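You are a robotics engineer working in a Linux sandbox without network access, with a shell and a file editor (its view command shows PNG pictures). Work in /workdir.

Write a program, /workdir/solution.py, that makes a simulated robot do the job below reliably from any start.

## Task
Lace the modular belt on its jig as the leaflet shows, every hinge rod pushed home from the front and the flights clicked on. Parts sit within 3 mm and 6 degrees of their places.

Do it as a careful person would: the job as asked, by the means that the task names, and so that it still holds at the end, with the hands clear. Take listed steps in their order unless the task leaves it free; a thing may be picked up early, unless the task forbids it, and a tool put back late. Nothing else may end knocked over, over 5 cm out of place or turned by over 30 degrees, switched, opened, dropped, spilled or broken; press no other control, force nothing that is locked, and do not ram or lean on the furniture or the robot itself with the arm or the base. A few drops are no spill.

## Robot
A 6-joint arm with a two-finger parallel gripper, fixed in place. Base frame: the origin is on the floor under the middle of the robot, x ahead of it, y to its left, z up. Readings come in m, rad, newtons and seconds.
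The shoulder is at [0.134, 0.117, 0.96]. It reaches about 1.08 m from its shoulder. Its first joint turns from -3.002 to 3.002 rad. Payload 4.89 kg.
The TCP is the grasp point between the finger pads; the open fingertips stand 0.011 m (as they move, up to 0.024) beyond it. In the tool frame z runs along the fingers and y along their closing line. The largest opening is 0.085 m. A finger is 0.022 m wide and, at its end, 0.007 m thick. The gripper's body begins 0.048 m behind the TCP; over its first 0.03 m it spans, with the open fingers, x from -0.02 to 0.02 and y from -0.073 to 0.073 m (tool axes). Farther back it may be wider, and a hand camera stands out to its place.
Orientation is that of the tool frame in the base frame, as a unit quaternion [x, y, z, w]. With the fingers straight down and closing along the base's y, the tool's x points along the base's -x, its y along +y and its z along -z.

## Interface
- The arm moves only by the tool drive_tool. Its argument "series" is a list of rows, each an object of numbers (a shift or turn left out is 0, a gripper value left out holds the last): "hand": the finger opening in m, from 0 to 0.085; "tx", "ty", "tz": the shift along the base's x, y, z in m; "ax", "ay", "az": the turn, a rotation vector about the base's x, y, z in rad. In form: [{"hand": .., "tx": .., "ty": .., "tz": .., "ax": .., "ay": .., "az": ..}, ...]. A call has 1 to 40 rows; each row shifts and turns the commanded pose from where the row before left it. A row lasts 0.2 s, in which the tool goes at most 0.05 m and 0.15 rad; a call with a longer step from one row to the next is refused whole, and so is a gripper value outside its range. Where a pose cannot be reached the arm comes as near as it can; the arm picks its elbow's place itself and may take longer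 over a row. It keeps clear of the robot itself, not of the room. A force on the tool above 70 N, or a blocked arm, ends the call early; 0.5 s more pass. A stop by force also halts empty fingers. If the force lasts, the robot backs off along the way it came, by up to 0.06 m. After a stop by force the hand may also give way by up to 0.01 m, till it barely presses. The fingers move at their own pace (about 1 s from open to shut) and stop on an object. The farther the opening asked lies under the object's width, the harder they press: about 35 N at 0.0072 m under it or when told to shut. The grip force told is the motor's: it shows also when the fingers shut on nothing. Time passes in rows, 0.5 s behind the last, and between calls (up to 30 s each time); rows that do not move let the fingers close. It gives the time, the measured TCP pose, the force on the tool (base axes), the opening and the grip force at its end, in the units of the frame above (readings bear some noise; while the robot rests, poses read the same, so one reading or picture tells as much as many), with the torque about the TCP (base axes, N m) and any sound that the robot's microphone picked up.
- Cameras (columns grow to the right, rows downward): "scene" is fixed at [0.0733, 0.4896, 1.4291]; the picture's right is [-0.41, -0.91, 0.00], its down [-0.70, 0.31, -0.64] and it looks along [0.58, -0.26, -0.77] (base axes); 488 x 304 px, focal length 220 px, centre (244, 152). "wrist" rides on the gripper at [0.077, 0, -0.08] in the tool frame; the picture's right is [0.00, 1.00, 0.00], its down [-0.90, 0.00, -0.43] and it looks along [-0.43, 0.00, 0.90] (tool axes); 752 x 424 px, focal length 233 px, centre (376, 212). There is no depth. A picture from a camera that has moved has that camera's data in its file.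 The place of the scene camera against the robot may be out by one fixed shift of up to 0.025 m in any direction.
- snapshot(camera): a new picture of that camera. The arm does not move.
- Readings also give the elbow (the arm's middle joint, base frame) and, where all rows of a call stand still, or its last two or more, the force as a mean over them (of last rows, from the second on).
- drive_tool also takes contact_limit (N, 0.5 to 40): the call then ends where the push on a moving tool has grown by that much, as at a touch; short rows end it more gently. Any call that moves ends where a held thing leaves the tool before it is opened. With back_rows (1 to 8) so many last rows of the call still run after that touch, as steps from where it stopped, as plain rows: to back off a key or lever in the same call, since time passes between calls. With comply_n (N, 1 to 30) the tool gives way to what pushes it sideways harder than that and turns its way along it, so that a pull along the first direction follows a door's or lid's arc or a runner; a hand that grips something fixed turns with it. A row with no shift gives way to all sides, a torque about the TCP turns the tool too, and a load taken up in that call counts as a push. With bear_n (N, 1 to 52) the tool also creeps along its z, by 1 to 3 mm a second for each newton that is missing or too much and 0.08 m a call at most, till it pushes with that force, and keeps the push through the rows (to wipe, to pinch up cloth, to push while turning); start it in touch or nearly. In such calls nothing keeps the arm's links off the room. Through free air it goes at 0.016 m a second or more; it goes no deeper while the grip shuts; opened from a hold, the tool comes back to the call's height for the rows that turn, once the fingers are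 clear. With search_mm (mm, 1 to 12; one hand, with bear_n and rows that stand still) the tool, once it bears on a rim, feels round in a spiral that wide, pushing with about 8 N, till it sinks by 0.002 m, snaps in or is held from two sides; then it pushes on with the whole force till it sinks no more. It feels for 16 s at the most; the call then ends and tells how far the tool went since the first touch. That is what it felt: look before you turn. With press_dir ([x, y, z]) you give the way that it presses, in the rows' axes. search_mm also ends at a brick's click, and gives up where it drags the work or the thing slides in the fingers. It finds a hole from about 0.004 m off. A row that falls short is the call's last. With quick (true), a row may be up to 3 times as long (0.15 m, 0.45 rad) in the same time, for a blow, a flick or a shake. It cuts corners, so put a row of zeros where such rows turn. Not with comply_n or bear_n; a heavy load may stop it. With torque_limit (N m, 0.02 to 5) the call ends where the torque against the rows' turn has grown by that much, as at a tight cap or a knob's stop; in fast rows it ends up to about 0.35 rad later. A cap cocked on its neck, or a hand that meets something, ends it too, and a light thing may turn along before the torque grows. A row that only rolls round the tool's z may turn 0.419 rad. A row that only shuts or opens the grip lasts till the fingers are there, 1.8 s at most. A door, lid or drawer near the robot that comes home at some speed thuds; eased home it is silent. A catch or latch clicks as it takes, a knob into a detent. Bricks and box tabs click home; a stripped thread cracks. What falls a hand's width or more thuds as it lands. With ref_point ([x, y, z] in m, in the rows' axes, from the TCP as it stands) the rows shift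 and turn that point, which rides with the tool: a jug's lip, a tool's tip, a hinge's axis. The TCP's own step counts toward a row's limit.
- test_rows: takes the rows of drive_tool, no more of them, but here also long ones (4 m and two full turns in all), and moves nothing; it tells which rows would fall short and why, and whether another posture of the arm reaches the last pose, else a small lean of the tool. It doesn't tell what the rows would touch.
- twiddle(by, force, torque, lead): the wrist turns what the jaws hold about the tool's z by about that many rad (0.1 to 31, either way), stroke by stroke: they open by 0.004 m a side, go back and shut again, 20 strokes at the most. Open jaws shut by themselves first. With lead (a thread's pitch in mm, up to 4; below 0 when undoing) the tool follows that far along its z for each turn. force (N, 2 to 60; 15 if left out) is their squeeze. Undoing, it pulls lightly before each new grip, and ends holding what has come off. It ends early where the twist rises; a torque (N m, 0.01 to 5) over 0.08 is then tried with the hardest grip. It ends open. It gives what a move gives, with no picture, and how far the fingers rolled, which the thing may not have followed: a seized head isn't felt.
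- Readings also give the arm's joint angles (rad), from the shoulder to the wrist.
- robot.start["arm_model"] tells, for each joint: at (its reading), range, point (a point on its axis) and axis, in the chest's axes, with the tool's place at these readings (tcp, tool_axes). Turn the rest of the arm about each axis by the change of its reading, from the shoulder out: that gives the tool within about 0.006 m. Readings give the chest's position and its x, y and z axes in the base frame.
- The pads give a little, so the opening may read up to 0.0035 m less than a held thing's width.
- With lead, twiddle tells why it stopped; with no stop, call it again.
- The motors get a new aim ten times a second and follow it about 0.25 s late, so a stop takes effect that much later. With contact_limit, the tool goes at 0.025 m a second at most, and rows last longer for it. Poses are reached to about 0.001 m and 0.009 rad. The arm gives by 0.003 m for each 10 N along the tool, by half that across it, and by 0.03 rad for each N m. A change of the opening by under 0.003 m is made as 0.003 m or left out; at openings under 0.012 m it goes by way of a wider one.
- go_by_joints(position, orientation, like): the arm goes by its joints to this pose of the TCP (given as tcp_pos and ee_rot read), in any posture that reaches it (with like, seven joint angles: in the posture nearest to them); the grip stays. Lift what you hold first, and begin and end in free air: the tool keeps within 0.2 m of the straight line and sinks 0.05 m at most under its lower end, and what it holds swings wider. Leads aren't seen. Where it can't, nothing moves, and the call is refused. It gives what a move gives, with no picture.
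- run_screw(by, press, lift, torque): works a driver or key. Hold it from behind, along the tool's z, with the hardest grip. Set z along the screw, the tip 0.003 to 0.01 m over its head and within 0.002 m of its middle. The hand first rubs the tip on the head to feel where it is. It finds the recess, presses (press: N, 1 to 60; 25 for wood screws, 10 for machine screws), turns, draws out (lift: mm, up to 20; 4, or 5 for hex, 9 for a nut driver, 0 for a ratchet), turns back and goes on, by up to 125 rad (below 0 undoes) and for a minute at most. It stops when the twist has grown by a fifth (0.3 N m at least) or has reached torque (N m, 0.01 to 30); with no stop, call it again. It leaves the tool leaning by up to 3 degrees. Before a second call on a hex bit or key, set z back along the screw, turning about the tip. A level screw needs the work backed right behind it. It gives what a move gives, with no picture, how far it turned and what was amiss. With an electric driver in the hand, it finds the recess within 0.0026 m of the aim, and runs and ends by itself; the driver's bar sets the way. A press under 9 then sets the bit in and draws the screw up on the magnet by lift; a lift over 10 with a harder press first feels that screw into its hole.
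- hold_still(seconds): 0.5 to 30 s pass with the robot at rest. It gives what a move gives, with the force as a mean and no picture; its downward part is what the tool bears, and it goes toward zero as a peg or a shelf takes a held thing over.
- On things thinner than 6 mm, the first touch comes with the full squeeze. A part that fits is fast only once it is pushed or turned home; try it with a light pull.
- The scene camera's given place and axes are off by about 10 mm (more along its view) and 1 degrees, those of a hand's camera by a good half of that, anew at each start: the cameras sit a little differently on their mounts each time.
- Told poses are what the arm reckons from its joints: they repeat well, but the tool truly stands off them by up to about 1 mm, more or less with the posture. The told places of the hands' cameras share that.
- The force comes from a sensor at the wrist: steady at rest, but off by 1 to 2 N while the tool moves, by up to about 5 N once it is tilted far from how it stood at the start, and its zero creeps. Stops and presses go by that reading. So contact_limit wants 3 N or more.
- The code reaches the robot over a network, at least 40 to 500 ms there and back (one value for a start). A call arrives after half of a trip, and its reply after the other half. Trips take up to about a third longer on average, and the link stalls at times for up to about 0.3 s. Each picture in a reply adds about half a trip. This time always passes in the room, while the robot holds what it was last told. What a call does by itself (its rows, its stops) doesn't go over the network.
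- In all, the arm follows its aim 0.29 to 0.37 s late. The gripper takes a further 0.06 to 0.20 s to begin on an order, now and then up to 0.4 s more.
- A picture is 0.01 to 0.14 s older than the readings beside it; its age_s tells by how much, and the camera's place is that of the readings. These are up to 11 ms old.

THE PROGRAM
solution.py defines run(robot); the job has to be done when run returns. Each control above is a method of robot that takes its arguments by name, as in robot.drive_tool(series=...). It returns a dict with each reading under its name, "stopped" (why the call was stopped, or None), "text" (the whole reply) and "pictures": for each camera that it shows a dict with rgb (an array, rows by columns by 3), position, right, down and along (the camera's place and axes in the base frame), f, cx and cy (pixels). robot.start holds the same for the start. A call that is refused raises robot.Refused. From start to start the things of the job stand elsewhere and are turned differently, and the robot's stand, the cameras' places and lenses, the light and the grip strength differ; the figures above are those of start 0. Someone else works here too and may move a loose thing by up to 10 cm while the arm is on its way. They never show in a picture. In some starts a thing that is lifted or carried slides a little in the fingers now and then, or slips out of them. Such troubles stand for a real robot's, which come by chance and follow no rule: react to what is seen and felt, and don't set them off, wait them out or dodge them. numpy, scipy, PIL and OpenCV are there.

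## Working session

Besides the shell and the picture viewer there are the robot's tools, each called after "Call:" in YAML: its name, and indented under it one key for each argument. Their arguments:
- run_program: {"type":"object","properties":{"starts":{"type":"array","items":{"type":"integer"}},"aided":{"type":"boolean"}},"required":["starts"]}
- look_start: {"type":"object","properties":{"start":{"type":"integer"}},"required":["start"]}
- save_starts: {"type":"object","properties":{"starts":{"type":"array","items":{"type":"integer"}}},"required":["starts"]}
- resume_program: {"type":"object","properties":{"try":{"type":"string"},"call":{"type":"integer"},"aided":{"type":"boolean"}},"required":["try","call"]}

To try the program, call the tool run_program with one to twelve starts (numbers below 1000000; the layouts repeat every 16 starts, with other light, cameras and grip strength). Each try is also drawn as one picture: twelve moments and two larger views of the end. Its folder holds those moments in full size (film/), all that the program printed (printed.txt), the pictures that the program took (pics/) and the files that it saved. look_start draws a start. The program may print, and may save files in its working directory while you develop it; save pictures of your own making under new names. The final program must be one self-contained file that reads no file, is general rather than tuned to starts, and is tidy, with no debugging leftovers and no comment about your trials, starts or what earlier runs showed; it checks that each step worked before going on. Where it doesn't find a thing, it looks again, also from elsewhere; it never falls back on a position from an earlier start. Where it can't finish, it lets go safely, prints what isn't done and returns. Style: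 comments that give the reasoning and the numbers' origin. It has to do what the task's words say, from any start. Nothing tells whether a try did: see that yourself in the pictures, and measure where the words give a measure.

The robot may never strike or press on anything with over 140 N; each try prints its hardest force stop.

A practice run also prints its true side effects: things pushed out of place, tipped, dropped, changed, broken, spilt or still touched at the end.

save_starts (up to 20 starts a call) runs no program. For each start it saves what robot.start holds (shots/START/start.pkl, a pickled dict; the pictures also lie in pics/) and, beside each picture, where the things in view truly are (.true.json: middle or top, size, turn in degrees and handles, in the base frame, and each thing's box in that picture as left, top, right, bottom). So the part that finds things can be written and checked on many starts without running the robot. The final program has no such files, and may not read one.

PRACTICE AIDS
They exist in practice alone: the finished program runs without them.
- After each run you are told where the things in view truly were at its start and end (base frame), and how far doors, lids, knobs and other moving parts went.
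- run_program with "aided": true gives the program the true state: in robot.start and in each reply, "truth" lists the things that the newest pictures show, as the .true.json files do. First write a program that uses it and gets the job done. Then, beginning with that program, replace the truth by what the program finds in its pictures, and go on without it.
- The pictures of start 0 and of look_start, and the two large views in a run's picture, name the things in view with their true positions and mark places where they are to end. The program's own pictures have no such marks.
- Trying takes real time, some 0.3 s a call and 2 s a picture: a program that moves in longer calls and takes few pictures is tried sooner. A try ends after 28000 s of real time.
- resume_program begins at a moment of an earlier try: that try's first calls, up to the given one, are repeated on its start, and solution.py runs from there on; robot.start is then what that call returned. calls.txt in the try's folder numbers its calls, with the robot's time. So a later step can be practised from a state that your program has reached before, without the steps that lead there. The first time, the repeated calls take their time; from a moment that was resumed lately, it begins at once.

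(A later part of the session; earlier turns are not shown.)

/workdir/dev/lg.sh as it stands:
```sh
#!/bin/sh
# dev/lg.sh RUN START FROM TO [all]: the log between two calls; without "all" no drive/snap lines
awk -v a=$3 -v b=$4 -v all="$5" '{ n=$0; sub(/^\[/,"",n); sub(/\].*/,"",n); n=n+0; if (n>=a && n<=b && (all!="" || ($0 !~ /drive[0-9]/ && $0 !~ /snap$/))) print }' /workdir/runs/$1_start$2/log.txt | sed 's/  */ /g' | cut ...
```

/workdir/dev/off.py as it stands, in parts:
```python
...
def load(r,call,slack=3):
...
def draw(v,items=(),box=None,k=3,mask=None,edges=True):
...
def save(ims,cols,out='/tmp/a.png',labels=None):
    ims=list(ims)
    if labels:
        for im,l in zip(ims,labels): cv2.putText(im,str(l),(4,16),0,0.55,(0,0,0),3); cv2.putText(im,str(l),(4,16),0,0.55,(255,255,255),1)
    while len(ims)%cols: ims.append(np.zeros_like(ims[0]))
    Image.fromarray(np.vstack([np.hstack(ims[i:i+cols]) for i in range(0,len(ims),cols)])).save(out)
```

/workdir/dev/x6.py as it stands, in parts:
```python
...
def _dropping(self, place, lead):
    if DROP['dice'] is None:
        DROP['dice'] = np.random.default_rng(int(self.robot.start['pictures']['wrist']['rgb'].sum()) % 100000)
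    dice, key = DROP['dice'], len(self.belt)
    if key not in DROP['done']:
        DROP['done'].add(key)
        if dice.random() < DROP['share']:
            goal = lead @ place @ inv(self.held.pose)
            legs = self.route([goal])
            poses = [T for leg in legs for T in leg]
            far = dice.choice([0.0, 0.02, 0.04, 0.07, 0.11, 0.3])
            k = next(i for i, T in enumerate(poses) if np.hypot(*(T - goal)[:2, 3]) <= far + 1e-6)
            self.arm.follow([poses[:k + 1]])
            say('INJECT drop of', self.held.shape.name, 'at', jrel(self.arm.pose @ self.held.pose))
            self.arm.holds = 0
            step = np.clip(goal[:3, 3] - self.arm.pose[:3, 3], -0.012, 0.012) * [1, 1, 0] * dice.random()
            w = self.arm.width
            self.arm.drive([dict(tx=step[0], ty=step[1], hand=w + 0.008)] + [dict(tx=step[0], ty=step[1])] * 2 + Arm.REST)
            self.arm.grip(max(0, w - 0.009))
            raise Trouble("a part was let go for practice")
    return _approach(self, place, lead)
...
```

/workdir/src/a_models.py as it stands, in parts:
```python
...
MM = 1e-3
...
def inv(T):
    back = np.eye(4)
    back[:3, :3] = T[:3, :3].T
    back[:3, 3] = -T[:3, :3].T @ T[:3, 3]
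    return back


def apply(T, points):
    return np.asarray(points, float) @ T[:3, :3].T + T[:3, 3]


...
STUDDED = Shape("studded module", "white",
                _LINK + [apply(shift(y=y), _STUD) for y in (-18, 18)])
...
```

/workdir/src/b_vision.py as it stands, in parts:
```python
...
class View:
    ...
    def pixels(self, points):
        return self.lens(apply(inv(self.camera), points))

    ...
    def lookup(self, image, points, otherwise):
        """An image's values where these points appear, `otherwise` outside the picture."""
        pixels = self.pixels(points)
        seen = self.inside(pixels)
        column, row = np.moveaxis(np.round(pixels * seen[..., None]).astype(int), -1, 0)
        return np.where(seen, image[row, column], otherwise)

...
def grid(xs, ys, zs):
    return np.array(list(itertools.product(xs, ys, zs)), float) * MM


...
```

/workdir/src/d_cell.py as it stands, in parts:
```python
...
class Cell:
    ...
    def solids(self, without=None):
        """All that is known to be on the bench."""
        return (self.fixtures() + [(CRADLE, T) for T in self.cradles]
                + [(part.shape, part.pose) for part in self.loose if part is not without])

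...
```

```bash
cd /workdir; for s in 3 4 7 9 0 1 5 10; do echo == $s; grep -E 'INJECT|PRINT|studied:|Traceback|Error' runs/018_start$s/log.txt | sed -e 's/  */ /g' -e 's/PRINT Looking again: //' -e 's/ q=1.00 at//' -e 's/INJECT drop of/DROP/' -e 's/ module//g' | grep -v 'let go for practice' | cut -c1-125 | head -22; done
```

```text
== 3
[59] DROP plain at [-119.1 0.3 32.1]
[69] studied: 0.71 plain [-120.5 -0.1 7.5] yaw -44.8 tilt 0 err [1.24 0.56 1.54] yaw 0.2 tilt 0
[137] DROP studded at [-30.4 16.1 31.8]
[147] studied: 0.86 studded [-29.9 16.6 23.8] yaw -28.2 tilt 0 err [1.14 0.37 0.93] yaw -0.2 tilt 0
[201] a part slipped out of the fingers.
[209] studied: 0.76 studded [16.7 62.6 -9.7] yaw -50.0 tilt 9 err [0.66 0.02 1.44] yaw -0.0 tilt 9
[250] a studded is no longer where it was.
[258] studied: 0.81 studded [-46.4 114.6 -13.8] yaw -41.4 tilt 0 err [0.8 0.39 1.31] yaw -0.4 tilt 0
[312] DROP studded at [-19.2 8.5 32.2]
[322] studied: 0.81 studded [-19.4 8.4 26.6] yaw -1.2 tilt 8 err [0.84 0.17 0.71] yaw -0.2 tilt 8
[405] DROP rod at [-60.2 -87.8 37.6]
[415] studied: 0.89 rod [-62. -60.2 -14.8] yaw -32.0 tilt 5 err [1.18 0.71 1.29] yaw -5.0 tilt 46
[444] DROP rod at [ 11.8 -83.5 37.3]
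[454] studied: 0.84 rod [ -4.1 -59.2 -15.1] yaw -54.2 tilt 5 err [0.88 0.54 1.07] yaw 9.8 tilt 60
[518] a part slipped out of the fingers.
[526] studied: 0.9 rod [166.5 -57.3 -19.8] yaw -79.6 tilt 4 err [1.01 0.29 1.54] yaw -24.6 tilt 83
[587] a flight does not click on.
[615] a flight does not click on.
[644] a flight does not click on.
[646] a part slipped out of the fingers.
[654] studied: 0.85 flight [123.8 121.3 -16.2] yaw -231.9 tilt 104 err [0.87 0.84 2.07] yaw -179.9 tilt 104
[669] a part slipped out of the fingers.
== 4
[159] DROP rod at [ -5.7 -88.3 39.1]
[169] studied: 0.77 rod [ -5. -58.1 -14.9] yaw -53.9 tilt 6 err [0.39 0.01 0.87] yaw 0.1 tilt 6
[212] DROP rod at [-60.1 -88.4 38.6]
[222] studied: 0.78 rod [-56.4 -59.6 -15.4] yaw -38.1 tilt 6 err [-0.05 -0.74 0.35] yaw -9.1 tilt 59
[253] DROP rod at [-19.8 -87.7 38.1]
[263] studied: 0.8 rod [-19. -58.1 -15.2] yaw -45.3 tilt 6 err [ 0.41 -1.09 0.55] yaw -0.3 tilt 6
[309] DROP rod at [ 317.2 -115.3 36.9]
[319] studied: 0.95 rod [ 308.5 -171. -19.9] yaw -233.0 tilt 3 err [ 0.02 -0.56 0.83] yaw 180.0 tilt 177
[411] PRINT Done: sevens are laid, six rods are home and three flights are clicked on.
== 7
[39] DROP plain at [-102.6 63.4 32.1]
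[49] studied: 0.76 plain [-100.7 65.4 -12.8] yaw -118.3 tilt 9 err [ 0.17 -0.31 2.08] yaw -0.3 tilt 8
[96] DROP studded at [-174. -35.2 32. ]
[106] studied: 0.87 studded [-223.2 -123.3 -14.1] yaw 1.9 tilt 165 err [ 0.17 -0.15 1.85] yaw 179.9 tilt 165
[411] DROP flight at [23.2 -4.1 38.8]
[422] studied: 0.79 flight [ 22.6 -11.5 34.4] yaw -257.9 tilt 17 err [0.05 0.1 1.13] yaw 0.1 tilt 17
[465] a part slipped out of the fingers.
[474] studied: 0.87 flight [256.9 100.8 -5.1] yaw -172.9 tilt 0 err [ 0.07 -0.14 2.38] yaw -179.9 tilt 0
[502] the fingers did not close on the flight as they should.
[510] studied: 0.83 flight [174.5 65. -12.9] yaw -252.4 tilt 92 err [ 0.57 -0.21 1.66] yaw 62.6 tilt 90
[553] PRINT Done: sevens are laid, six rods are home and three flights are clicked on.
== 9
[156] DROP rod at [ 3.1 -67.7 37.2]
[166] studied: 0.68 rod [ 19.7 -39.2 3.3] yaw -77.2 tilt 44 err [0.74 0.46 0.33] yaw -27.2 tilt 54
[302] a flight is no longer where it was.
[310] studied: 0.85 flight [215.7 139.5 -5.3] yaw -206.4 tilt 1 err [-0.28 0.4 1.85] yaw 179.6 tilt 0
[335] DROP flight at [-79.7 -0. 39. ]
[345] studied: 0.78 flight [-80.1 -3.3 37.6] yaw -44.3 tilt 0 err [0.08 0.19 0.62] yaw 179.7 tilt 0
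[453] PRINT Done: sevens are laid, six rods are home and three flights are clicked on.
== 0
[69] DROP plain at [47.5 62.8 32.1]
[80] studied: 0.81 plain [ 42.7 61.6 -11.9] yaw 65.7 tilt 9 err [ 0.79 -0.84 1.82] yaw -0.3 tilt 9
[126] DROP studded at [-70.3 54.6 31.7]
[136] studied: 0.85 studded [-65. 68.6 -10.2] yaw -75.8 tilt 8 err [ 0.58 -0.77 1.51] yaw -0.8 tilt 8
[155] the fingers did not close on the studded as they should.
[164] studied: 0.86 studded [-67. 67. -10.1] yaw -77.4 tilt 9 err [ 1.03 -0.52 1.57] yaw -0.4 tilt 8
[182] the fingers did not close on the studded as they should.
[190] studied: 0.9 studded [-68. 65.6 -10.1] yaw -77.4 tilt 9 err [ 1.31 -0.8 1.6 ] yaw -0.4 tilt 8
[209] the fingers did not close on the studded as they should.
[218] studied: 0.86 studded [-66.9 67.7 -10.2] yaw -77.0 tilt 8 err [ 0.56 -1.05 1.46] yaw 0.0 tilt 8
[236] the fingers did not close on the studded as they should.
[239] PRINT Not done: the fingers did not close on the studded as they should. Not in place: 2 x plain, 2 x studded, 6 x rod,
== 1
[70] DROP plain at [ -6.1 -58.8 32. ]
[80] studied: 0.81 plain [-10.7 -76.5 -16.5] yaw 31.3 tilt 0 err [0.58 0.85 1.86] yaw 0.3 tilt 0
[120] DROP studded at [-65.2 22.9 32.2]
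[130] studied: 0.83 studded [-47.7 46. 4.6] yaw -44.6 tilt 56 err [-0.13 0.63 1.03] yaw 0.4 tilt 56
[179] DROP plain at [-189.9 -92.3 32.2]
[189] studied: 0.82 plain [-193. -104.6 -16.5] yaw 42.9 tilt 0 err [0.61 0.55 1.68] yaw -0.1 tilt 0
[230] DROP studded at [80. 1.8 31.9]
[241] studied: 0.61 studded [93. 0.2 3. ] yaw -45.2 tilt 178 err [10.13 -9.11 -5.6 ] yaw -0.2 tilt 0
[264] there is no room to take a studded.
[290] there is no room to take a studded.
[314] there is no room to take a studded.
[339] there is no room to take a studded.
[342] PRINT Not done: there is no room to take a studded. Not in place: 1 x plain, 1 x studded, 6 x rod, 3 x flight.
== 5
[37] a plain is no longer where it was.
[45] studied: 0.84 plain [-256.9 60.3 -17.1] yaw 41.6 tilt 0 err [-0.18 0.81 1.18] yaw 0.6 tilt 0
[221] DROP rod at [ 19.6 -88.1 38.7]
[231] studied: 0.81 rod [ 19.5 -60. -15.8] yaw -45.4 tilt 5 err [-0.42 0.49 0.75] yaw -0.4 tilt 5
[337] a flight does not click on.
[371] a flight does not click on.
[403] a flight does not click on.
[434] a flight does not click on.
[465] a flight does not click on.
[472] PRINT Not done: a flight does not click on. Not in place: 2 x flight.
== 10
[99] DROP studded at [-34.3 -14.9 32.4]
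[109] studied: 0.9 studded [-32.7 -15. 23.2] yaw -21.7 tilt 0 err [-0.51 0.05 0.66] yaw -0.7 tilt 0
[176] a part slipped out of the fingers.
[184] studied: 0.89 studded [-281.6 102. -14.9] yaw -226.7 tilt 0 err [-0.47 -0.04 0.75] yaw 0.3 tilt 0
[306] a part slipped out of the fingers.
[314] studied: 0.75 rod [144.9 -42.4 -13.9] yaw -72.3 tilt 8 err [-0.52 -0.94 1.31] yaw 11.7 tilt 56
[363] DROP rod at [ 91.1 -81. 37.7]
[373] studied: 0.87 rod [ 88.2 -46.1 2.5] yaw -43.1 tilt 40 err [-0.15 -0.44 1.81] yaw 0.9 tilt 40
[417] DROP rod at [132.7 -79.1 37.4]
[427] studied: 0.84 rod [126.6 -42.8 3.8] yaw -34.4 tilt 43 err [-0.66 -0.28 2.02] yaw 10.6 tilt 45
[510] a part slipped out of the fingers.
[518] studied: 0.89 flight [203.2 114.6 -16.8] yaw -170.2 tilt 105 err [-0.21 -0.35 1.36] yaw 179.8 tilt 104
[567] PRINT Done: sevens are laid, six rods are home and three flights are clicked on.
```

```bash
cd /workdir; grep -n '> fit_part [234]' runs/018_start4/log.txt; dev/lg.sh 018 4 58 76 all | cut -c1-200; dev/lg.sh 018 4 76 175 | grep -E 'seated|check_belt'
```

```text
106:[64] > fit_part 2
126:[77] > fit_part 3
149:[93] > fit_part 4
[58] drive3 t=110.4 p=[-81.3 -0.3 46.4] F=[ 0.1 0.2 -0.4] w=56.0/38.5 
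[59] drive3 t=111.7 p=[-80.2 -0.1 46.3] F=[ 0.2 0.4 -0.5] w=56.0/38.6 
[60] drive3 t=113.0 p=[-80.7 1.1 46.1] F=[-0.1 -0.2 -1. ] w=56.0/39.0 
[61] drive21 {'contact_limit': 6} t=117.5 p=[-81.2 0.5 29.2] F=[-0.1 -0.6 0.1] w=56.0/38.7 stopped in row 20 
[61] > let_go 0.068
[62] drive3 t=119.2 p=[-81.2 0.5 29.2] F=[-0.5 0.5 0.1] w=67.9/0.1 
[63] drive5 t=120.9 p=[-80.8 1. 71.9] F=[-0.8 0.1 -0.4] w=67.9/0.0 
[64] snap
[64] > fit_part 2
[64] > pick plain module q=0.87 at [ 33.3 187.6 -17.3] yaw -215.1 tilt 0
[65] drive12 t=124.2 p=[ 32.9 188. 40.7] F=[-0.5 0.1 -0.3] w=67.9/0.1 
[66] drive3 t=125.7 p=[ 32.9 188. 40.7] F=[-0.2 0.2 -0.5] w=71.9/0.1 
[66] > inspect plain module q=0.87 at [ 33.3 187.6 -17.3] yaw -215.1 tilt 0
[67] snap
[67] plain module q=0.89 at [ 32.6 187.6 -16.2] yaw -214.7 tilt 1 err [-0.31 0.04 1.77] yaw 0.3 tilt 0
[68] drive11 {'contact_limit': 5} t=128.8 p=[ 32.9 187.6 -1.2] F=[-0.2 0.1 -0.4] w=71.9/0.1 
[69] drive3 t=130.7 p=[ 32.9 187.5 -1.1] F=[-0.1 0.1 -0.1] w=56.0/33.3 
[70] drive5 t=132.4 p=[ 33.1 187.7 41.9] F=[-0.4 0.1 -1.4] w=56.0/33.4 
[70] > lay_module 2
[71] drive30 t=139.2 p=[-41.3 0.7 53.9] F=[-0. -0.1 -0.4] w=56.0/33.1 
[72] snap
[72] held: steady 288/0.82 [ 0.07 0.25 1.31 0.08 -0.09 -0.08] slid 289/0.82 [ 0.22 0.25 1.11 0.3 -0.72 -0.08] err [ 0.16 -0.98 0.25] yaw 0.2 tilt 1
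[73] drive3 t=140.8 p=[-39.9 0.4 40.6] F=[-0.5 -0.1 -0.3] w=56.0/33.3 
[74] drive22 {'contact_limit': 6} t=145.5 p=[-39.7 0.6 23.5] F=[-0.1 -0.1 -0.1] w=56.0/33.6 stopped in row 21 
[74] > let_go 0.068
[75] drive3 t=147.2 p=[-39.7 0.6 23.6] F=[ 0.1 0.1 -0.1] w=68.4/0.0 
[76] drive5 t=148.9 p=[-39.9 0.2 66.3] F=[-0.5 0.1 -0.7] w=68.4/0.0 
[147] > check_belt
```

```bash
cd /workdir; awk '/> lay_module 3/{f=1} f{print; n++} n>14{exit}' runs/018_start5/log.txt | sed 's/  */ /g' | cut -c1-200; grep seated runs/018_start5/log.txt | head; echo; dev/lg.sh 018 0 148 156 all
```

```text
[108] > lay_module 3
[109] drive14 t=248.2 p=[-0.2 -0.5 54.2] F=[-0.1 0.4 0.4] w=56.1/27.1 
[110] snap
[110] held: steady 209/0.65 [-0.17 -0.05 0.68 0.04 0.02 0. ] slid 208/0.65 [-0.4 -0.04 0.87 0.13 0.27 0.01] err [0.03 0.07 1.41] yaw 0.2 tilt 0
[111] drive3 t=250.5 p=[-0.8 0.5 40.4] F=[0.3 0.4 0.1] w=56.1/27.3 
[112] drive3 t=252.0 p=[-0.2 -0.5 40.2] F=[0.4 0.1 0.1] w=56.1/26.9 
[113] drive3 t=253.5 p=[-1. 0.5 39.6] F=[0.1 0.7 0.6] w=56.1/27.3 
[114] drive21 {'contact_limit': 6} t=258.6 p=[-0.6 0.5 22.7] F=[0.2 0.1 1. ] w=56.1/27.4 stopped in row 21 
[114] > let_go 0.068
[115] drive3 t=260.3 p=[-0.6 0.5 22.7] F=[0.3 0.4 0.5] w=68.3/0.1 
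[116] drive5 t=262.3 p=[-0.7 0.2 65.5] F=[0.9 0.4 0.2] w=68.3/0.0 
[117] snap
[117] seated 3 [-1.25 0.43 1.71]
[117] > fit_part 4
[117] > pick plain module q=0.91 at [-69.7 140.8 -16.5] yaw -19.0 tilt 1
[73]   seated 0 [-1.38 -0.02  0.93]
[117]   seated 3 [-1.25  0.43  1.71]
[198]   seated 8 [ 0.16 -2.82 -0.02]
[243]   seated 6 [-0.89 -1.22  0.25]
[243]   seated 8 [ 0.49 -2.74 -0.02]
[296]   seated 12 [ 1.67 -0.1  -0.01]
[301]   seated 9 [-1.31 -2.36 -0.09]
[309]   seated 10 [ 1.36 -0.97 -0.1 ]
[355]   seated 10 [ 1.52 -0.06 -0.11]
[452]   seated 10 [ 1.54 -0.66 -0.11]

[148] snap
[148] plain module q=0.94 at [-271.3 30.4 -16.9] yaw -60.6 tilt 1
[148] plain module q=0.86 at [-346.9 228.3 -16.8] yaw -67.9 tilt 0
[148] studded module q=1.00 at [-65. 68.6 -10.2] yaw -75.8 tilt 8
[148] studded module q=0.93 at [-280.1 -67.6 -14. ] yaw -43.6 tilt 0
[148] rod q=0.91 at [ 225.5 -111.5 -5.6] yaw -56.1 tilt 0
[148] rod q=0.89 at [ 258.9 -118.1 -5.6] yaw -56.0 tilt 0
[148] rod q=0.89 at [ 359.4 -137.5 -5.7] yaw -56.2 tilt 0
[148] rod q=0.88 at [ 292.4 -124.6 -5.6] yaw -56.1 tilt 0
[148] rod q=0.87 at [ 325.8 -131.2 -5.5] yaw -56.1 tilt 0
[148] rod q=0.86 at [ 192.1 -105. -5.5] yaw -55.9 tilt 0
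[148] flight q=0.93 at [285. 61.9 -5.5] yaw -250.4 tilt 0
[148] flight q=0.89 at [153.1 137.3 -16.8] yaw -152.3 tilt 104
[148] flight q=0.87 at [402.5 -14.6 -5.7] yaw -241.3 tilt 1
[148] > clear_jig
[148] > pick studded module q=1.00 at [-65. 68.6 -10.2] yaw -75.8 tilt 8
[149] drive19 t=359.4 p=[-58.8 74.2 59. ] F=[1.2 0.6 0.4] w=85.2/0.1 
[150] drive3 t=361.2 p=[-58.1 74.6 59.2] F=[1. 0.7 0.2] w=63.1/0.0 
[151] drive11 {'contact_limit': 5} t=364.4 p=[-63. 70.9 16.3] F=[1. 0.4 0.1] w=63.1/0.1 
[152] drive3 t=365.9 p=[-61.8 70.1 16.1] F=[ 0.7 0.7 -0.5] w=63.1/0.1 
[153] drive3 t=367.6 p=[-61.5 70.3 16.6] F=[1.3 1.6 1.8] w=47.5/0.6 
[153] > let_go 0.063
[154] drive3 t=369.4 p=[-61.5 70.3 15.7] F=[ 1.1 0.7 -0.3] w=63.6/0.2 
[155] drive5 t=371.3 p=[-61.5 70. 58.8] F=[ 1.2 0.8 -0.8] w=63.6/0.0 
[155] !! Trouble in pick : the fingers did not close on the studded module as they should
[155] !! Trouble in clear_jig : the fingers did not close on the studded module as they should
[155] PRINT Looking again: the fingers did not close on the studded module as they should.
[155] > free_hand
[156] drive5 t=373.2 p=[-61.7 70.2 101.8] F=[ 1. 0.6 -0.5] w=63.6/0.1 
```

```bash
cd /workdir; ls runs/018_start4/*.pkl | tail -3; ls runs/018_start5/*.pkl | tail -40 | tr '\n' ' ' | sed 's/runs\/018_start5\///g'; grep -E '> (push_rod|check_belt|press_home)' runs/018_start4/log.txt runs/018_start5/log.txt| sed 's/  */ /g' | cut -d/ -f2- | tr '\n' ';' | sed 's/log.txt//g'
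```

```text
runs/018_start4/s405.pkl
runs/018_start4/s408.pkl
runs/018_start4/s410.pkl
s296.pkl s299.pkl s301.pkl s312.pkl s317.pkl s323.pkl s326.pkl s331.pkl s345.pkl s347.pkl s349.pkl s351.pkl s353.pkl s355.pkl s358.pkl s365.pkl s379.pkl s381.pkl s383.pkl s385.pkl s387.pkl s389.pkl s392.pkl s398.pkl s411.pkl s413.pkl s415.pkl s417.pkl s419.pkl s421.pkl s424.pkl s430.pkl s442.pkl s444.pkl s446.pkl s448.pkl s450.pkl s452.pkl s455.pkl s460.pkl 018_start4/:[34] > check_belt;018_start4/:[147] > check_belt;018_start4/:[158] > push_rod 7;018_start4/:[177] > check_belt;018_start4/:[195] > push_rod 7;018_start4/:[211] > push_rod 8;018_start4/:[230] > check_belt;018_start4/:[239] > push_rod 8;018_start4/:[252] > push_rod 9;018_start4/:[271] > check_belt;018_start4/:[280] > push_rod 9;018_start4/:[294] > push_rod 10;018_start4/:[309] > push_rod 11;018_start4/:[327] > check_belt;018_start4/:[336] > push_rod 11;018_start4/:[349] > push_rod 12;018_start4/:[357] > check_belt;018_start4/:[405] > check_belt;018_start5/:[34] > check_belt;018_start5/:[59] > check_belt;018_start5/:[163] > check_belt;018_start5/:[174] > push_rod 7;018_start5/:[189] > push_rod 8;018_start5/:[204] > push_rod 9;018_start5/:[220] > push_rod 10;018_start5/:[239] > check_belt;018_start5/:[243] > press_home 8 2.736509240820958;018_start5/:[256] > push_rod 10;018_start5/:[271] > push_rod 11;018_start5/:[287] > push_rod 12;018_start5/:[296] > check_belt;018_start5/:[301] > press_home 9 2.3562157738040455;018_start5/:[351] > check_belt;018_start5/:[385] > check_belt;018_start5/:[417] > check_belt;018_start5/:[448] > check_belt;
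```

```bash
cd /workdir; cat > /tmp/v.py <<'EOF'
import sys; sys.path.insert(0,'/workdir/dev')
from off import *
ims=[];lab=[]
def nxt(r,c): return min(int(os.path.basename(f)[1:4]) for f in glob.glob(f'/workdir/runs/{r}/s*.pkl') if int(os.path.basename(f)[1:4])>=c)
for r,c,x in (('018_start4',231,-40),('018_start4',272,-40),('018_start4',328,-40),('018_start5',240,0),('018_start5',263,0),('018_start5',297,0)):
    c=nxt(r,c); job,v=load('/workdir/runs/'+r,c)
    cc=v.pixels(apply(job.jig,[x*MM,0,0.007])).astype(int); cc=np.clip(cc,[125,90],[752-125,424-90])
    ims.append(draw(v,[],(cc[0]-125,cc[1]-90,cc[0]+125,cc[1]+90),k=2)); lab.append(f'{r} {c}')
    th=v.truth['things'] if isinstance(v.truth,dict) else v.truth
    print(r,c,[( (apply(inv(job.jig),t['centre'])*1e3).round(0).tolist(),t.get('tilt')) for t in th if 'module' in t['name'] and abs(apply(inv(job.jig),t['centre'])[0]-x*MM)<0.02])
save(ims,3,labels=lab)
EOF
python3 /tmp/v.py
```

```text
018_start4 232 [([-41.0, -0.0, 6.0], 0)]
018_start4 273 [([-40.0, 0.0, 6.0], 0)]
018_start4 329 [([-42.0, 2.0, 14.0], 20)]
018_start5 241 [([1.0, 0.0, 8.0], 0)]
018_start5 264 [([-2.0, 0.0, 12.0], 12)]
018_start5 299 [([-2.0, 0.0, 12.0], 12)]
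```

View /tmp/a.png

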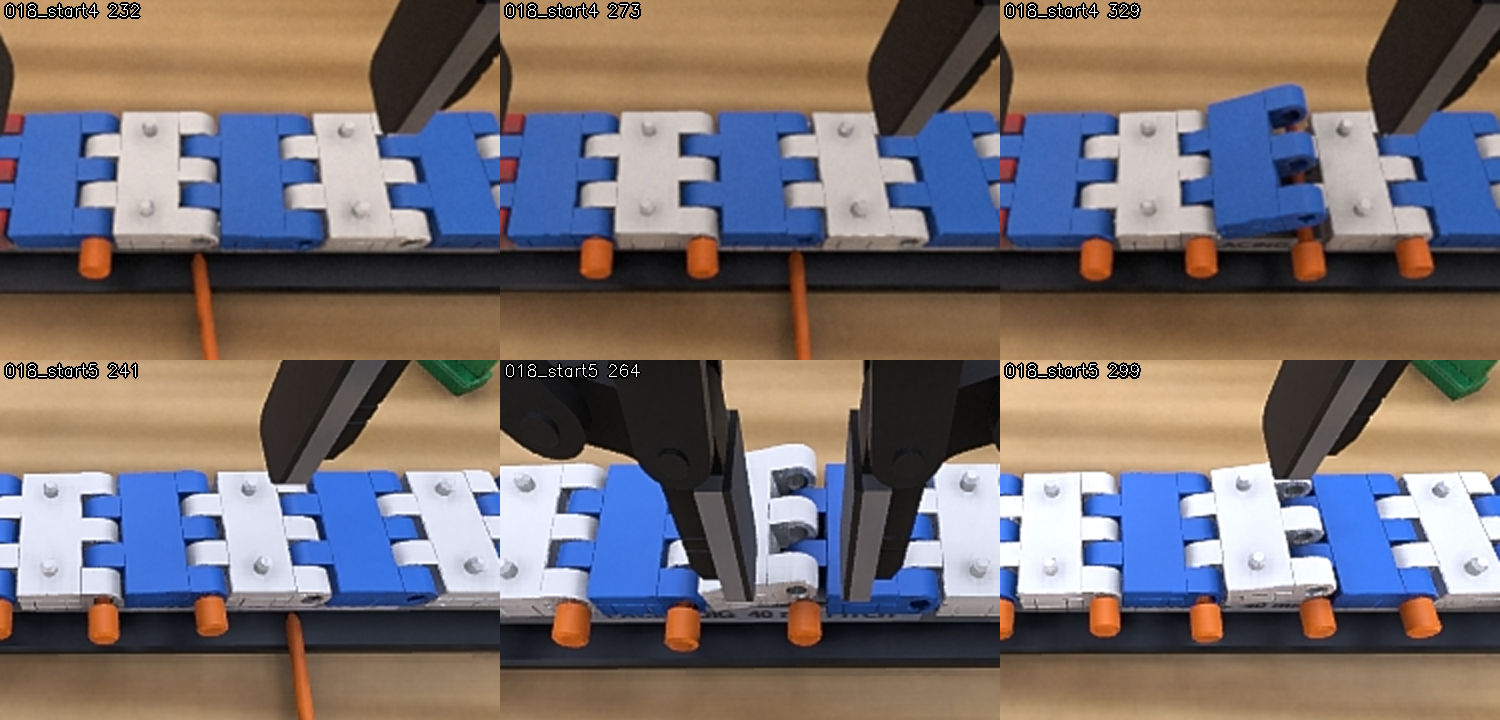

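```bash
cd /workdir; dev/lg.sh 018 4 273 289 all | cut -c1-170;  dev/lg.sh 018 5 249 263 all | cut -c1-170; grep -h -A4 'push_rod' runs/018_start*/log.txt | grep held: | sed 's/  */ /g' | cut -c1-150 | head -30
```

```text
[273] snap
[274] drive6 t=586.0 p=[ 64.5 -24.7 95. ] F=[-1.1 -0.2 -0.3] w=85.3/0.1 
[275] snap
[275] > fit_part 9
[275] > pick rod q=1.00 at [-19. -58.1 -15.2] yaw -45.3 tilt 6
[276] drive10 t=589.0 p=[-18.7 -91.9 45.2] F=[-0.1 0.1 -0.2] w=85.3/0.1 
[277] drive3 t=591.1 p=[-18.7 -91.9 45.2] F=[-0.4 0.1 0.2] w=22.3/0.1 
[278] drive11 {'contact_limit': 5} t=594.1 p=[-18.6 -91.3 2.4] F=[-0.6 -0.1 0.3] w=22.3/0.0 
[279] drive3 t=596.0 p=[-18.7 -91.4 2.4] F=[-0.6 0.2 0.1] w=10.7/26.4 
[280] drive5 t=597.7 p=[-19.2 -92.5 45.6] F=[-0.1 -0.2 -0.2] w=10.7/26.5 
[280] > push_rod 9
[281] drive6 t=599.6 p=[-20.2 -98.2 56.3] F=[-0.4 0.8 -0.1] w=10.7/26.0 
[282] snap
[282] held: steady 124/0.79 [-0.05 -0.44 -0.27 0.01 0.01 0.39] slid 126/0.81 [-3.15 -0.43 4.75 0.02 -2.55 0.49] err [ 0.06 -0.89 0.68] yaw 0.2 tilt 1
[283] drive8 {'contact_limit': 5} t=602.1 p=[-20.3 -97.6 26.9] F=[-0.4 0.5 0.1] w=10.7/25.4 
[284] drive3 t=603.5 p=[-20.3 -97.8 27. ] F=[-0.1 0.4 0.5] w=10.7/26.1 
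[285] drive34 {'contact_limit': 35} t=611.0 p=[-21.2 -35.7 27. ] F=[ -0.9 -16.3 4.3] w=10.7/26.2 
[286] drive3 t=612.3 p=[-21.4 -36.2 27.1] F=[-1. -2.4 0.5] w=10.7/26.0 
[286] > let_go 0.022
[287] drive3 t=613.8 p=[-21.3 -36.5 27.4] F=[-1.6 -1.1 0.3] w=21.5/0.0 
[288] drive5 t=615.5 p=[-21.5 -35.8 69.7] F=[-1. 0.1 -0.7] w=22.0/0.2 
[289] snap
[289] > fit_part 10
[289] > pick rod q=0.87 at [287.6 -87.8 -5.4] yaw -56.2 tilt 0
[249] drive3 t=583.0 p=[-59.9 -60.1 24. ] F=[0.9 0.9 0.6] w=0.0/27.1 
[250] drive6 t=585.1 p=[-59.9 -60.2 94.4] F=[0.4 0.6 0.2] w=0.0/28.0 
[251] drive3 t=587.8 p=[-60. -60.2 94.4] F=[ 0.1 0.7 -0. ] w=85.3/0.0 
[251] > fit_part 10
[251] > pick rod q=1.00 at [ 19.5 -60. -15.8] yaw -45.4 tilt 5
[252] drive9 t=590.6 p=[ 19.8 -94.2 45.5] F=[0.2 0.4 0.5] w=85.3/0.2 
[253] drive3 t=593.2 p=[ 19.8 -94.2 45.6] F=[0.1 0.3 0.4] w=22.1/0.1 
[254] drive11 {'contact_limit': 5} t=596.4 p=[ 19.8 -94.3 0.9] F=[0.5 0.6 0.5] w=22.1/0.0 
[255] drive3 t=598.3 p=[ 19.8 -94.3 1.1] F=[0.2 0.2 0.5] w=10.9/27.0 
[256] drive5 t=600.4 p=[ 18.9 -93.8 45.3] F=[ 0.4 0.2 -0.1] w=10.9/27.3 
[256] > push_rod 10
[257] drive6 t=602.6 p=[ 19.6 -99.3 54.6] F=[0.4 0.4 0.2] w=10.9/27.2 
[258] snap
[258] held: steady 131/0.85 [-0.06 0.29 0.31 -0. 0.01 -0.53] slid 133/0.86 [-0.76 0.34 1.15 -0.02 -0.29 -0.5 ] err [0.5 0.94 0.76] yaw -0.6 tilt 1
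[259] drive7 {'contact_limit': 5} t=605.5 p=[ 20.2 -98.6 27.2] F=[0.5 0.5 0.4] w=10.9/27.8 
[260] drive34 {'contact_limit': 35} t=613.3 p=[ 20.4 -36.6 27. ] F=[ 2.7 -18.3 4.2] w=10.9/27.1 
[261] drive3 t=614.9 p=[ 20.6 -37. 27. ] F=[ 0.8 -0.8 -0. ] w=10.9/27.6 
[261] > let_go 0.022
[262] drive3 t=616.6 p=[ 20.7 -37.5 27. ] F=[ 0.7 -0.7 0.7] w=21.8/0.1 
[263] drive5 t=618.5 p=[ 20.2 -36.7 69.7] F=[ 0.4 0.6 -0.3] w=21.8/0.1 
[259] held: steady 96/0.73 [-0.06 0.07 0.05 -0. 0.01 0.61] slid 97/0.74 [-1.41 0.3 2.03 -0.03 -0.62 0.87] err [ 0.26 -0.45 0.88] yaw -0.3 tilt 0
[275] held: steady 97/0.74 [-0.1 0.43 0.32 -0.01 0.06 0.45] slid 100/0.76 [ 0.99 0.53 -1.75 -0.03 1.52 0.63] err [0.19 0.03 1.29] yaw -0.7 tilt 1
[289] held: steady 93/0.70 [-0.07 0.03 -0.55 -0. 0.01 0.7 ] slid 104/0.78 [-2.89 0.02 3.63 -0.01 -1.77 0.66] err [-0.02 -0. 1.66] yaw -0.5 tilt 1
[351] held: steady 100/0.81 [-0.03 0.2 -0.62 -0. 0.01 0.46] slid 109/0.89 [-0.49 0.45 0.05 -0.03 -0.18 0.78] err [0.09 0.01 1.27] yaw 1.5 tilt 60
[403] held: steady 81/0.65 [-0.09 0.13 -0.49 0. 0.03 0.69] slid 87/0.71 [-0.54 0.22 -0.08 -0.01 0.32 0.84] err [-0.42 -0.05 1.98] yaw -0.9 tilt 1
[458] held: steady 97/0.78 [-0.09 0.44 -0.83 -0.01 0.03 0.01] slid 99/0.80 [-0.59 0.47 -0.48 -0.05 0.68 -0.02] err [-0.2 -0.24 1.27] yaw -0.3 tilt 30
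[391] held: steady 135/0.93 [ 0.08 -0.3 0.11 0. -0.04 -0.2 ] slid 134/0.92 [-0.14 -0.32 0.54 0.02 -0.4 -0.23] err [0.81 0.87 1.28] yaw 0.4 tilt 1
[432] held: steady 140/0.91 [ 0.11 0.22 0.34 -0. -0.05 -0.34] slid 141/0.91 [-0.64 0.18 1.67 -0.01 -1.02 -0.41] err [1.09 1.25 1.33] yaw 0.5 tilt 43
[471] held: steady 136/0.88 [-0.11 -0.12 0.19 0. 0.01 0.21] slid 139/0.90 [-1.78 -0.17 2.64 0.01 -0.97 0.19] err [0.88 0.08 0.49] yaw 0.0 tilt 59
[488] held: steady 122/0.84 [-0.06 -0.2 -1.1 0. -0. -0.35] slid 123/0.85 [-1.41 -0.28 0.82 0.01 -0.76 -0.48] err [1.05 0.54 1.69] yaw 0.3 tilt 1
[502] held: steady 126/0.87 [ 0.02 -0.07 -0.81 0. -0.05 -0.37] slid 127/0.88 [-1.55 -0.07 1.54 -0. -1.5 -0.39] err [0.95 0.43 1.2 ] yaw -0.5 tilt 1
[543] held: steady 112/0.84 [ 0.09 0.13 -0.14 -0. -0.05 0.17] slid 119/0.88 [-0.77 0.18 1.65 -0.02 -1.53 0.3 ] err [0.96 0.93 1.53] yaw 24.7 tilt 88
[197] held: steady 106/0.77 [-0.06 -0.18 -0.5 0. -0.01 -0.11] slid 108/0.80 [-1.8 -0.29 2.16 0.03 -1.06 -0.25] err [ 0.46 -0.26 0.91] yaw 0.2 tilt 1
[241] held: steady 117/0.75 [-0.06 -0.19 0.3 0. -0.01 0.17] slid 123/0.79 [-2.16 -0.16 3.38 0.01 -1.43 0.21] err [ 0.06 -0.17 0.33] yaw -0.2 tilt 59
[282] held: steady 124/0.79 [-0.05 -0.44 -0.27 0.01 0.01 0.39] slid 126/0.81 [-3.15 -0.43 4.75 0.02 -2.55 0.49] err [ 0.06 -0.89 0.68] yaw 0.2 tilt 1
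[296] held: steady 112/0.77 [-0.08 -0.52 0.56 0.01 0.04 0.01] slid 104/0.72 [-0.85 -0.61 1.57 0.03 -0.24 -0.08] err [ 0.06 -0.03 0.58] yaw 0.3 tilt 0
[338] held: steady 102/0.74 [ 0.03 -0.25 0.02 0.01 -0.05 0.36] slid 113/0.83 [-2.68 -0.33 4.34 0.03 -2.07 0.31] err [ 0.03 -0.7 0.19] yaw 179.5 tilt 1
[351] held: steady 121/0.83 [-0.15 -0.34 0.6 0. 0.06 0.11] slid 121/0.85 [-1.1 -0.32 1.73 0.02 -0.04 0.13] err [ 0.62 0.13 -0.01] yaw -0.4 tilt 1
[176] held: steady 132/0.92 [-0.13 0.06 -0.52 -0. 0.03 0.02] slid 128/0.90 [-1.3 0.11 0.83 -0.01 -0.25 0.01] err [0.11 0.86 2.09] yaw 0.4 tilt 0
[191] held: steady 116/0.80 [-0.16 0.64 -0.49 -0.01 0.07 0.35] slid 118/0.82 [-0.68 0.81 0.08 -0.04 0.06 0.53] err [-0.42 0.95 2.19] yaw -0.3 tilt 1
[206] held: steady 126/0.88 [-0.04 0.44 -0.42 -0.01 0.01 0.12] slid 127/0.88 [-0.68 0.53 0.37 -0.04 -0.28 0.21] err [0.2 0.36 2.04] yaw -0.5 tilt 0
[258] held: steady 131/0.85 [-0.06 0.29 0.31 -0. 0.01 -0.53] slid 133/0.86 [-0.76 0.34 1.15 -0.02 -0.29 -0.5 ] err [0.5 0.94 0.76] yaw -0.6 tilt 1
[273] held: steady 123/0.84 [ 0.03 0.45 -0.18 -0.01 -0.02 0.02] slid 123/0.84 [-1.24 0.5 1.6 -0.04 -0.87 0.05] err [-0.1 0.96 2.05] yaw 0.4 tilt 0
[289] held: steady 130/0.90 [ 0.09 0.65 -0.83 -0.01 -0.05 -0.18] slid 136/0.92 [ 0.1 0.69 -0.61 -0.04 -1.08 -0.12] err [0.17 0.73 1.41] yaw 0.4 tilt 1
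[302] held: steady 99/0.71 [-0.09 0.01 0.45 -0. 0.02 0.38] slid 96/0.69 [-1.34 0.04 1.69 -0.01 -0.35 0.39] err [0.34 0.77 1.5 ] yaw -0.4 tilt 1
[317] held: steady 98/0.71 [-0.1 -0.32 -0.18 0. 0.04 -0.05] slid 96/0.70 [ 1.74 -0.15 -3.15 0.01 1.91 0.25] err [ 0.52 -0.35 1.75] yaw -0.2 tilt 1
[334] held: steady 88/0.63 [-0.06 -0.34 0.14 0. 0. 0.56] slid 98/0.77 [-3.1 -0.3 3.5 0.01 3.71 0.34] err [0.96 0.63 1.46] yaw -0.4 tilt 1
[351] held: steady 89/0.64 [-0.06 0.17 0.22 -0. 0.03 0.09] slid 89/0.64 [-0.14 0.21 0.15 -0.01 0.45 0.16] err [0.56 0.05 1.02] yaw -0.3 tilt 0
[367] held: steady 95/0.68 [-0.02 0.13 0.26 -0. 0. 0.12] slid 98/0.72 [-2.41 0.31 3.64 -0.02 -1.41 0.28] err [0.98 0.55 0.45] yaw -0.1 tilt 1
[383] held: steady 101/0.73 [-0.08 0.22 -0.39 -0. 0.03 0.28] slid 98/0.71 [-1.08 0.46 0.96 -0.02 -0.4 0.53] err [0.26 0.38 1.68] yaw -0.2 tilt 1
```

```bash
cd /workdir; cat > /tmp/v.py <<'EOF'
import sys; sys.path.insert(0,'/workdir/dev')
from off import *
for r,cs,x in (('018_start4',(275,282,289),-40),('018_start5',(243,258,264),0),('018_start3',(464,471,488),0)):
  for c in cs:
    try: job,v=load('/workdir/runs/'+r,c)
    except Exception as e: print(c,'none'); continue
    th=v.truth['things'] if isinstance(v.truth,dict) else v.truth
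    print(r,c,[( (apply(inv(job.jig),t['centre'])*1e3).round(0).tolist(),t.get('tilt')) for t in th if 'module' in t['name'] and abs(apply(inv(job.jig),t['centre'])[0]-x*MM)<0.02])
EOF
python3 /tmp/v.py; dev/lg.sh 018 1 230 266 | grep -v -E 'rod q=0|flight q=0' | cut -c1-150; python3 dev/t6.py 018_start1:236,237,238 018_start0:131,132,133
```

```text
018_start4 275 [([-40.0, 0.0, 6.0], 0)]
018_start4 282 [([-43.0, 2.0, 13.0], 20)]
018_start4 289 [([-42.0, 2.0, 14.0], 20)]
018_start5 243 [([1.0, 0.0, 8.0], 0)]
018_start5 258 [([-1.0, 1.0, 15.0], 21)]
018_start5 264 [([-2.0, 0.0, 12.0], 12)]
018_start3 464 [([-1.0, -0.0, 9.0], 0)]
018_start3 471 [([-3.0, 1.0, 16.0], 20)]
018_start3 488 [([-3.0, 1.0, 16.0], 20)]
[230] INJECT drop of studded module at [80. 1.8 31.9]
[232] !! Trouble in lay_module : a part was let go for practice
[232] !! Trouble in fit_part : a part was let go for practice
[232] PRINT Looking again: a part was let go for practice.
[232] > free_hand
[234] > restock
[234] > study studded module [79.7 -1.4 41.9]
[241] studied: 0.61 studded module q=1.00 at [93. 0.2 3. ] yaw -45.2 tilt 178 err [10.13 -9.11 -5.6 ] yaw -0.2 tilt 0
[241] > locate_leaflet
[243] leaflet [100.7 256.4 -24. ] -60.29330469913317
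[243] > take_stock
[253] plain module q=0.84 at [-306.7 221.7 -17.3] yaw -213.1 tilt 0
[253] studded module q=1.00 at [93. 0.2 3. ] yaw -45.2 tilt 178
[253] > clear_jig
[253] > make_room studded module q=1.00 at [93. 0.2 3. ] yaw -45.2 tilt 178
[260] > put_down
[262] > let_go 0.0681
[264] > pick studded module q=1.00 at [93. 0.2 3. ] yaw -45.2 tilt 178
[264] !! Trouble in pick : there is no room to take a studded module
[264] !! Trouble in clear_jig : there is no room to take a studded module
[264] PRINT Looking again: there is no room to take a studded module.
[264] > free_hand
[266] > restock
[266] > locate_leaflet
018_start1 [236, 238, 241] studded module [79.7, -1.4] 4s merit 0.62 FOUND [93.  0.  3.] tilt 178 | true [79. -1.  9.] tilt 0
018_start0 [132, 134, 136] studded module [-27.3, 53.4] 4s merit 0.85 FOUND [-65.  69. -10.] tilt 8 | true [-66.  69. -12.] tilt 8
```

View /tmp/a.png

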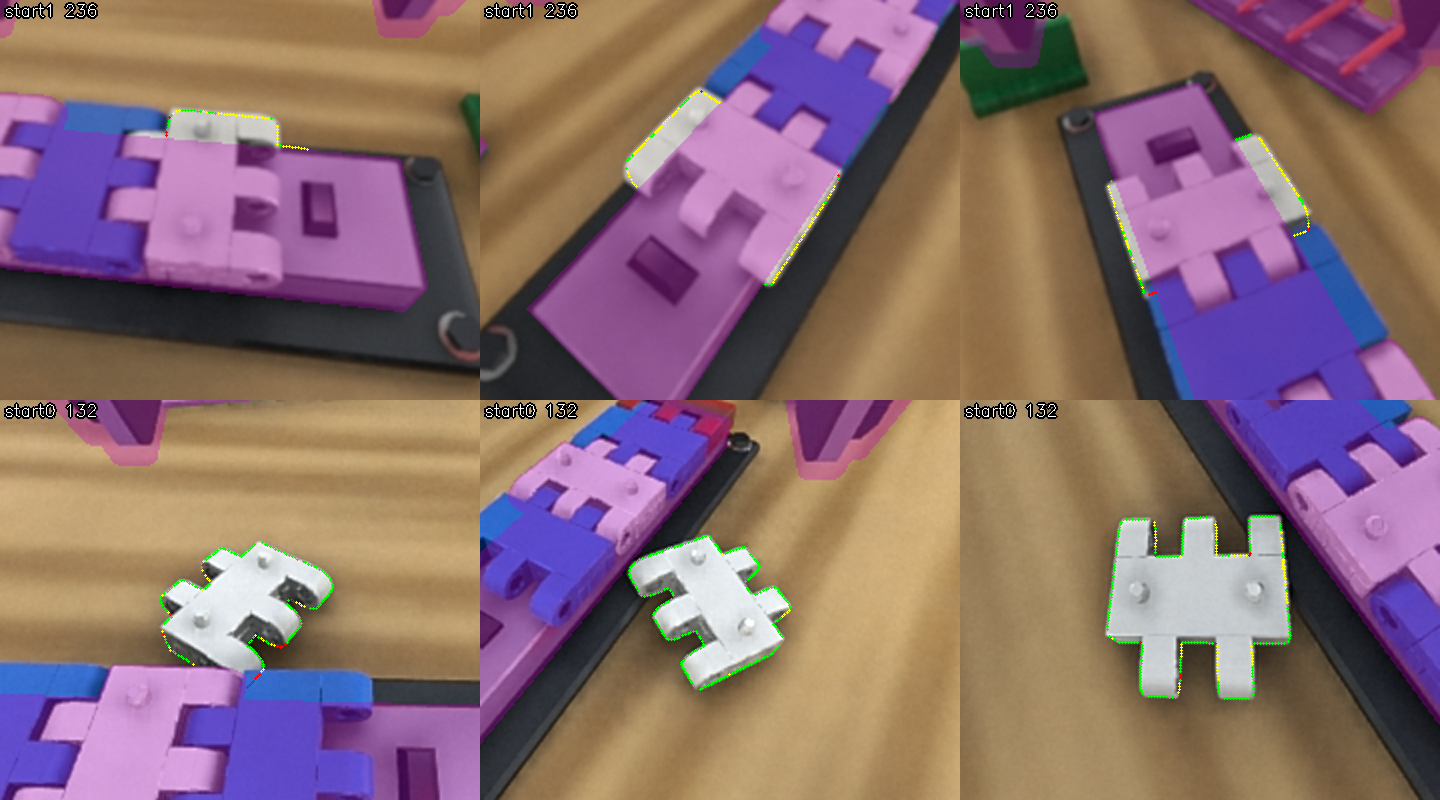

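```bash
cd /workdir; cat > /tmp/v.py <<'EOF'
import sys; sys.path.insert(0,'/workdir/dev')
from off import *
for run in sorted(glob.glob('/workdir/runs/018_start*'))+['/workdir/runs/017_start%d'%k for k in (6,8,11,13)]:
    rows=[]
    for f in sorted(glob.glob(run+'/s*.pkl'))[9:70]:
        c=int(os.path.basename(f)[1:4]); job,v=load(run,c)
        if len(job.belt)>=6 or job.held or np.linalg.norm(v.camera[:3,3]-job.jig[:3,3])>0.3: continue
        n=len(job.belt)
        pts=apply(job.jig,grid([x for k in range(n+1,7) for x in (k*40-140,k*40-135,k*40-145)],range(-18,19,6),[0]))
        ok=v.lookup(v.blocked,pts,1)==0
        if ok.sum()<15: continue
        b=v.lookup(v.rgb[...,1],pts[ok],0)
        w=[]
        for sh,T in job.solids():
            if sh is STUDDED:
                p=apply(T,grid((-6,0,6),(-8,0,8),[14])); o=v.lookup(v.blocked,p,1)==0
                if o.all(): w.append(np.median(v.lookup(v.rgb[...,1],p,0)))
        rows.append((np.median(b),np.percentile(b,90),np.median(w) if w else np.nan))
    r=np.array(rows)
    print(run[-11:],len(r),'bed med',np.percentile(r[:,0],[0,25,50,75,100]).round(),'p90',np.percentile(r[:,1],[0,50,75,100]).round(),'white',np.nanpercentile(r[:,2],[0,50,100]).round())
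EOF
python3 /tmp/v.py
```

```text
/018_start0 31 bed med [145. 181. 191. 212. 239.] p90 [155. 231. 242. 279.] white [252. 273. 290.]
/018_start1 27 bed med [153. 214. 227. 253. 268.] p90 [159. 255. 279. 310.] white [262. 287. 302.]
018_start10 20 bed med [176. 194. 214. 234. 256.] p90 [191. 242. 256. 282.] white [249. 269. 282.]
/018_start3 19 bed med [180. 228. 238. 246. 279.] p90 [211. 256. 263. 298.] white [256. 277. 293.]
/018_start4 10 bed med [169. 208. 228. 242. 262.] p90 [178. 262. 266. 271.] white [259. 268. 278.]
/018_start5 14 bed med [157. 217. 232. 243. 267.] p90 [162. 257. 268. 285.] white [254. 264. 281.]
/018_start7 24 bed med [158. 208. 222. 228. 252.] p90 [170. 231. 236. 260.] white [212. 238. 277.]
/018_start9 12 bed med [162. 178. 194. 212. 246.] p90 [169. 229. 244. 256.] white [246. 259. 262.]
/017_start6 8 bed med [192. 221. 234. 242. 252.] p90 [212. 255. 259. 261.] white [248. 261. 264.]
/017_start8 11 bed med [146. 195. 212. 221. 260.] p90 [187. 264. 275. 288.] white [251. 285. 307.]
017_start11 21 bed med [167. 207. 235. 241. 251.] p90 [194. 261. 268. 279.] white [251. 266. 284.]
017_start13 9 bed med [144. 214. 249. 251. 252.] p90 [225. 261. 265. 274.] white [257. 265. 284.]
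```

```bash
cd /workdir; dev/lg.sh 018 7 106 215 | grep -v -E '^\[[0-9]*\] (rod|flight|plain module|studded module) q=[01].[0-9]* at .*tilt [0-9]*$' | grep -E 'pick|drag|put_down|make_room|lay_mod|err|Trouble' | cut -c1-150; dev/lg.sh 018 7 474 503 all | grep -v -E 'q=0.[0-9]* at .*tilt [0-9]*$' | tail -22 | cut -c1-150
```

```text
[106] studied: 0.87 studded module q=1.00 at [-223.2 -123.3 -14.1] yaw 1.9 tilt 165 err [ 0.17 -0.15 1.85] yaw 179.9 tilt 165
[124] > pick studded module q=0.88 at [-216.4 109. -14.5] yaw -241.0 tilt 0
[131] > lay_module 1
[133] held: steady 182/0.58 [-0.6 -0.26 0.36 0.06 -0.07 0.11] slid 193/0.61 [-1.21 -0.26 1.13 0.28 -0.69 0.17] err [ 0.91 -0.47 1.78] yaw 0.2 tilt 1
[139] > pick plain module q=0.81 at [ 40.2 139.8 -17.5] yaw -44.3 tilt 1
[147] > lay_module 2
[149] held: steady 227/0.72 [-0.07 -0.48 -0. -0.01 -0.06 -0.15] slid 244/0.76 [-0.18 -0.51 0.18 -0.04 -1.12 -0.12] err [ 0.36 -0.1 2.11] yaw -0.5 tilt
[156] > pick studded module q=0.89 at [-357.5 29.1 -14.4] yaw -99.1 tilt 1
[164] > lay_module 3
[166] held: steady 193/0.60 [ 0.22 0.19 9.01 -0.02 -0.14 -0.31] slid 245/0.76 [ 0.6 0.17 8.63 -0.1 -3.12 -0.29] err [ 0.73 -0.2 0.75] yaw 0.4 tilt 3
[173] > pick plain module q=0.87 at [-320.2 -142.2 -18.1] yaw -109.8 tilt 1
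[180] > lay_module 4
[182] held: steady 290/0.86 [-0.05 0.15 0.01 0.06 0.01 0.08] slid 291/0.86 [-0.08 0.14 0.05 0.25 0.08 0.1 ] err [ 0.9 -0.54 2.18] yaw -0.3 tilt 1
[189] > make_room studded module q=1.00 at [-223.2 -123.3 -14.1] yaw 1.9 tilt 165
[189] > drag studded module q=1.00 at [-223.2 -123.3 -14.1] yaw 1.9 tilt 165
[197] > make_room studded module q=0.81 at [-138.4 -135.9 -17.8] yaw 1.9 tilt 179
[197] > drag studded module q=0.81 at [-138.4 -135.9 -17.8] yaw 1.9 tilt 179
[207] > make_room studded module q=0.87 at [-219.6 -106.3 -15.9] yaw 1.9 tilt 180
[207] > drag studded module q=0.87 at [-219.6 -106.3 -15.9] yaw 1.9 tilt 180
[490] snap
[490] held: steady 185/0.73 [ 0. 0.04 -0.1 -0.08 -0.07 0.18] slid 192/0.76 [-0.66 0.02 0.48 -0.37 -0.75 -0.01] err [ 0.09 -0.27 1.78] yaw -179.7 tilt 
[491] drive3 t=1175.1 p=[-0. -0. 47.7] F=[-0.9 -1.5 -0.2] w=56.0/21.7 
[492] drive24 {'contact_limit': 35} t=1180.6 p=[-0.3 0.6 38.4] F=[-2.8 -7.6 28.6] w=56.0/22.1 heard: snap 
[493] drive3 t=1182.0 p=[-0.3 0.6 38.3] F=[-1.4 -2. 2.2] w=56.0/21.9 
[493] > let_go 0.064
[494] drive3 t=1183.5 p=[-0.4 0.7 37.3] F=[-0.5 -1.3 -0.3] w=64.5/0.1 
[495] drive5 t=1185.2 p=[-0.3 0.8 80.5] F=[-0.4 -0. -0.9] w=64.5/0.1 
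[496] snap
[496] > fit_part 15
[497] drive11 t=1190.6 p=[176.5 63.4 56.4] F=[-0.8 1.1 0.7] w=64.5/0.0 
[498] snap
[499] drive11 {'contact_limit': 5} t=1194.8 p=[176.6 63.9 13.1] F=[-1.6 0.9 0.5] w=64.5/0.0 
[500] drive3 t=1196.5 p=[176.6 63.9 13.4] F=[-1.9 0.6 1.3] w=47.3/0.2 
[500] > let_go 0.063
[501] drive3 t=1198.2 p=[176.7 64. 13.4] F=[-1.6 0.9 0.7] w=63.3/0.1 
[502] drive5 t=1200.0 p=[176.5 63.2 56.4] F=[-1.3 0.6 -0.3] w=63.3/0.1 
[502] !! Trouble in pick : the fingers did not close on the flight as they should
[502] !! Trouble in fit_part : the fingers did not close on the flight as they should
[502] PRINT Looking again: the fingers did not close on the flight as they should.
[502] > free_hand
[503] drive5 t=1201.7 p=[176.6 63.5 99.1] F=[-1.8 0.8 -0.5] w=63.3/0.0 
```

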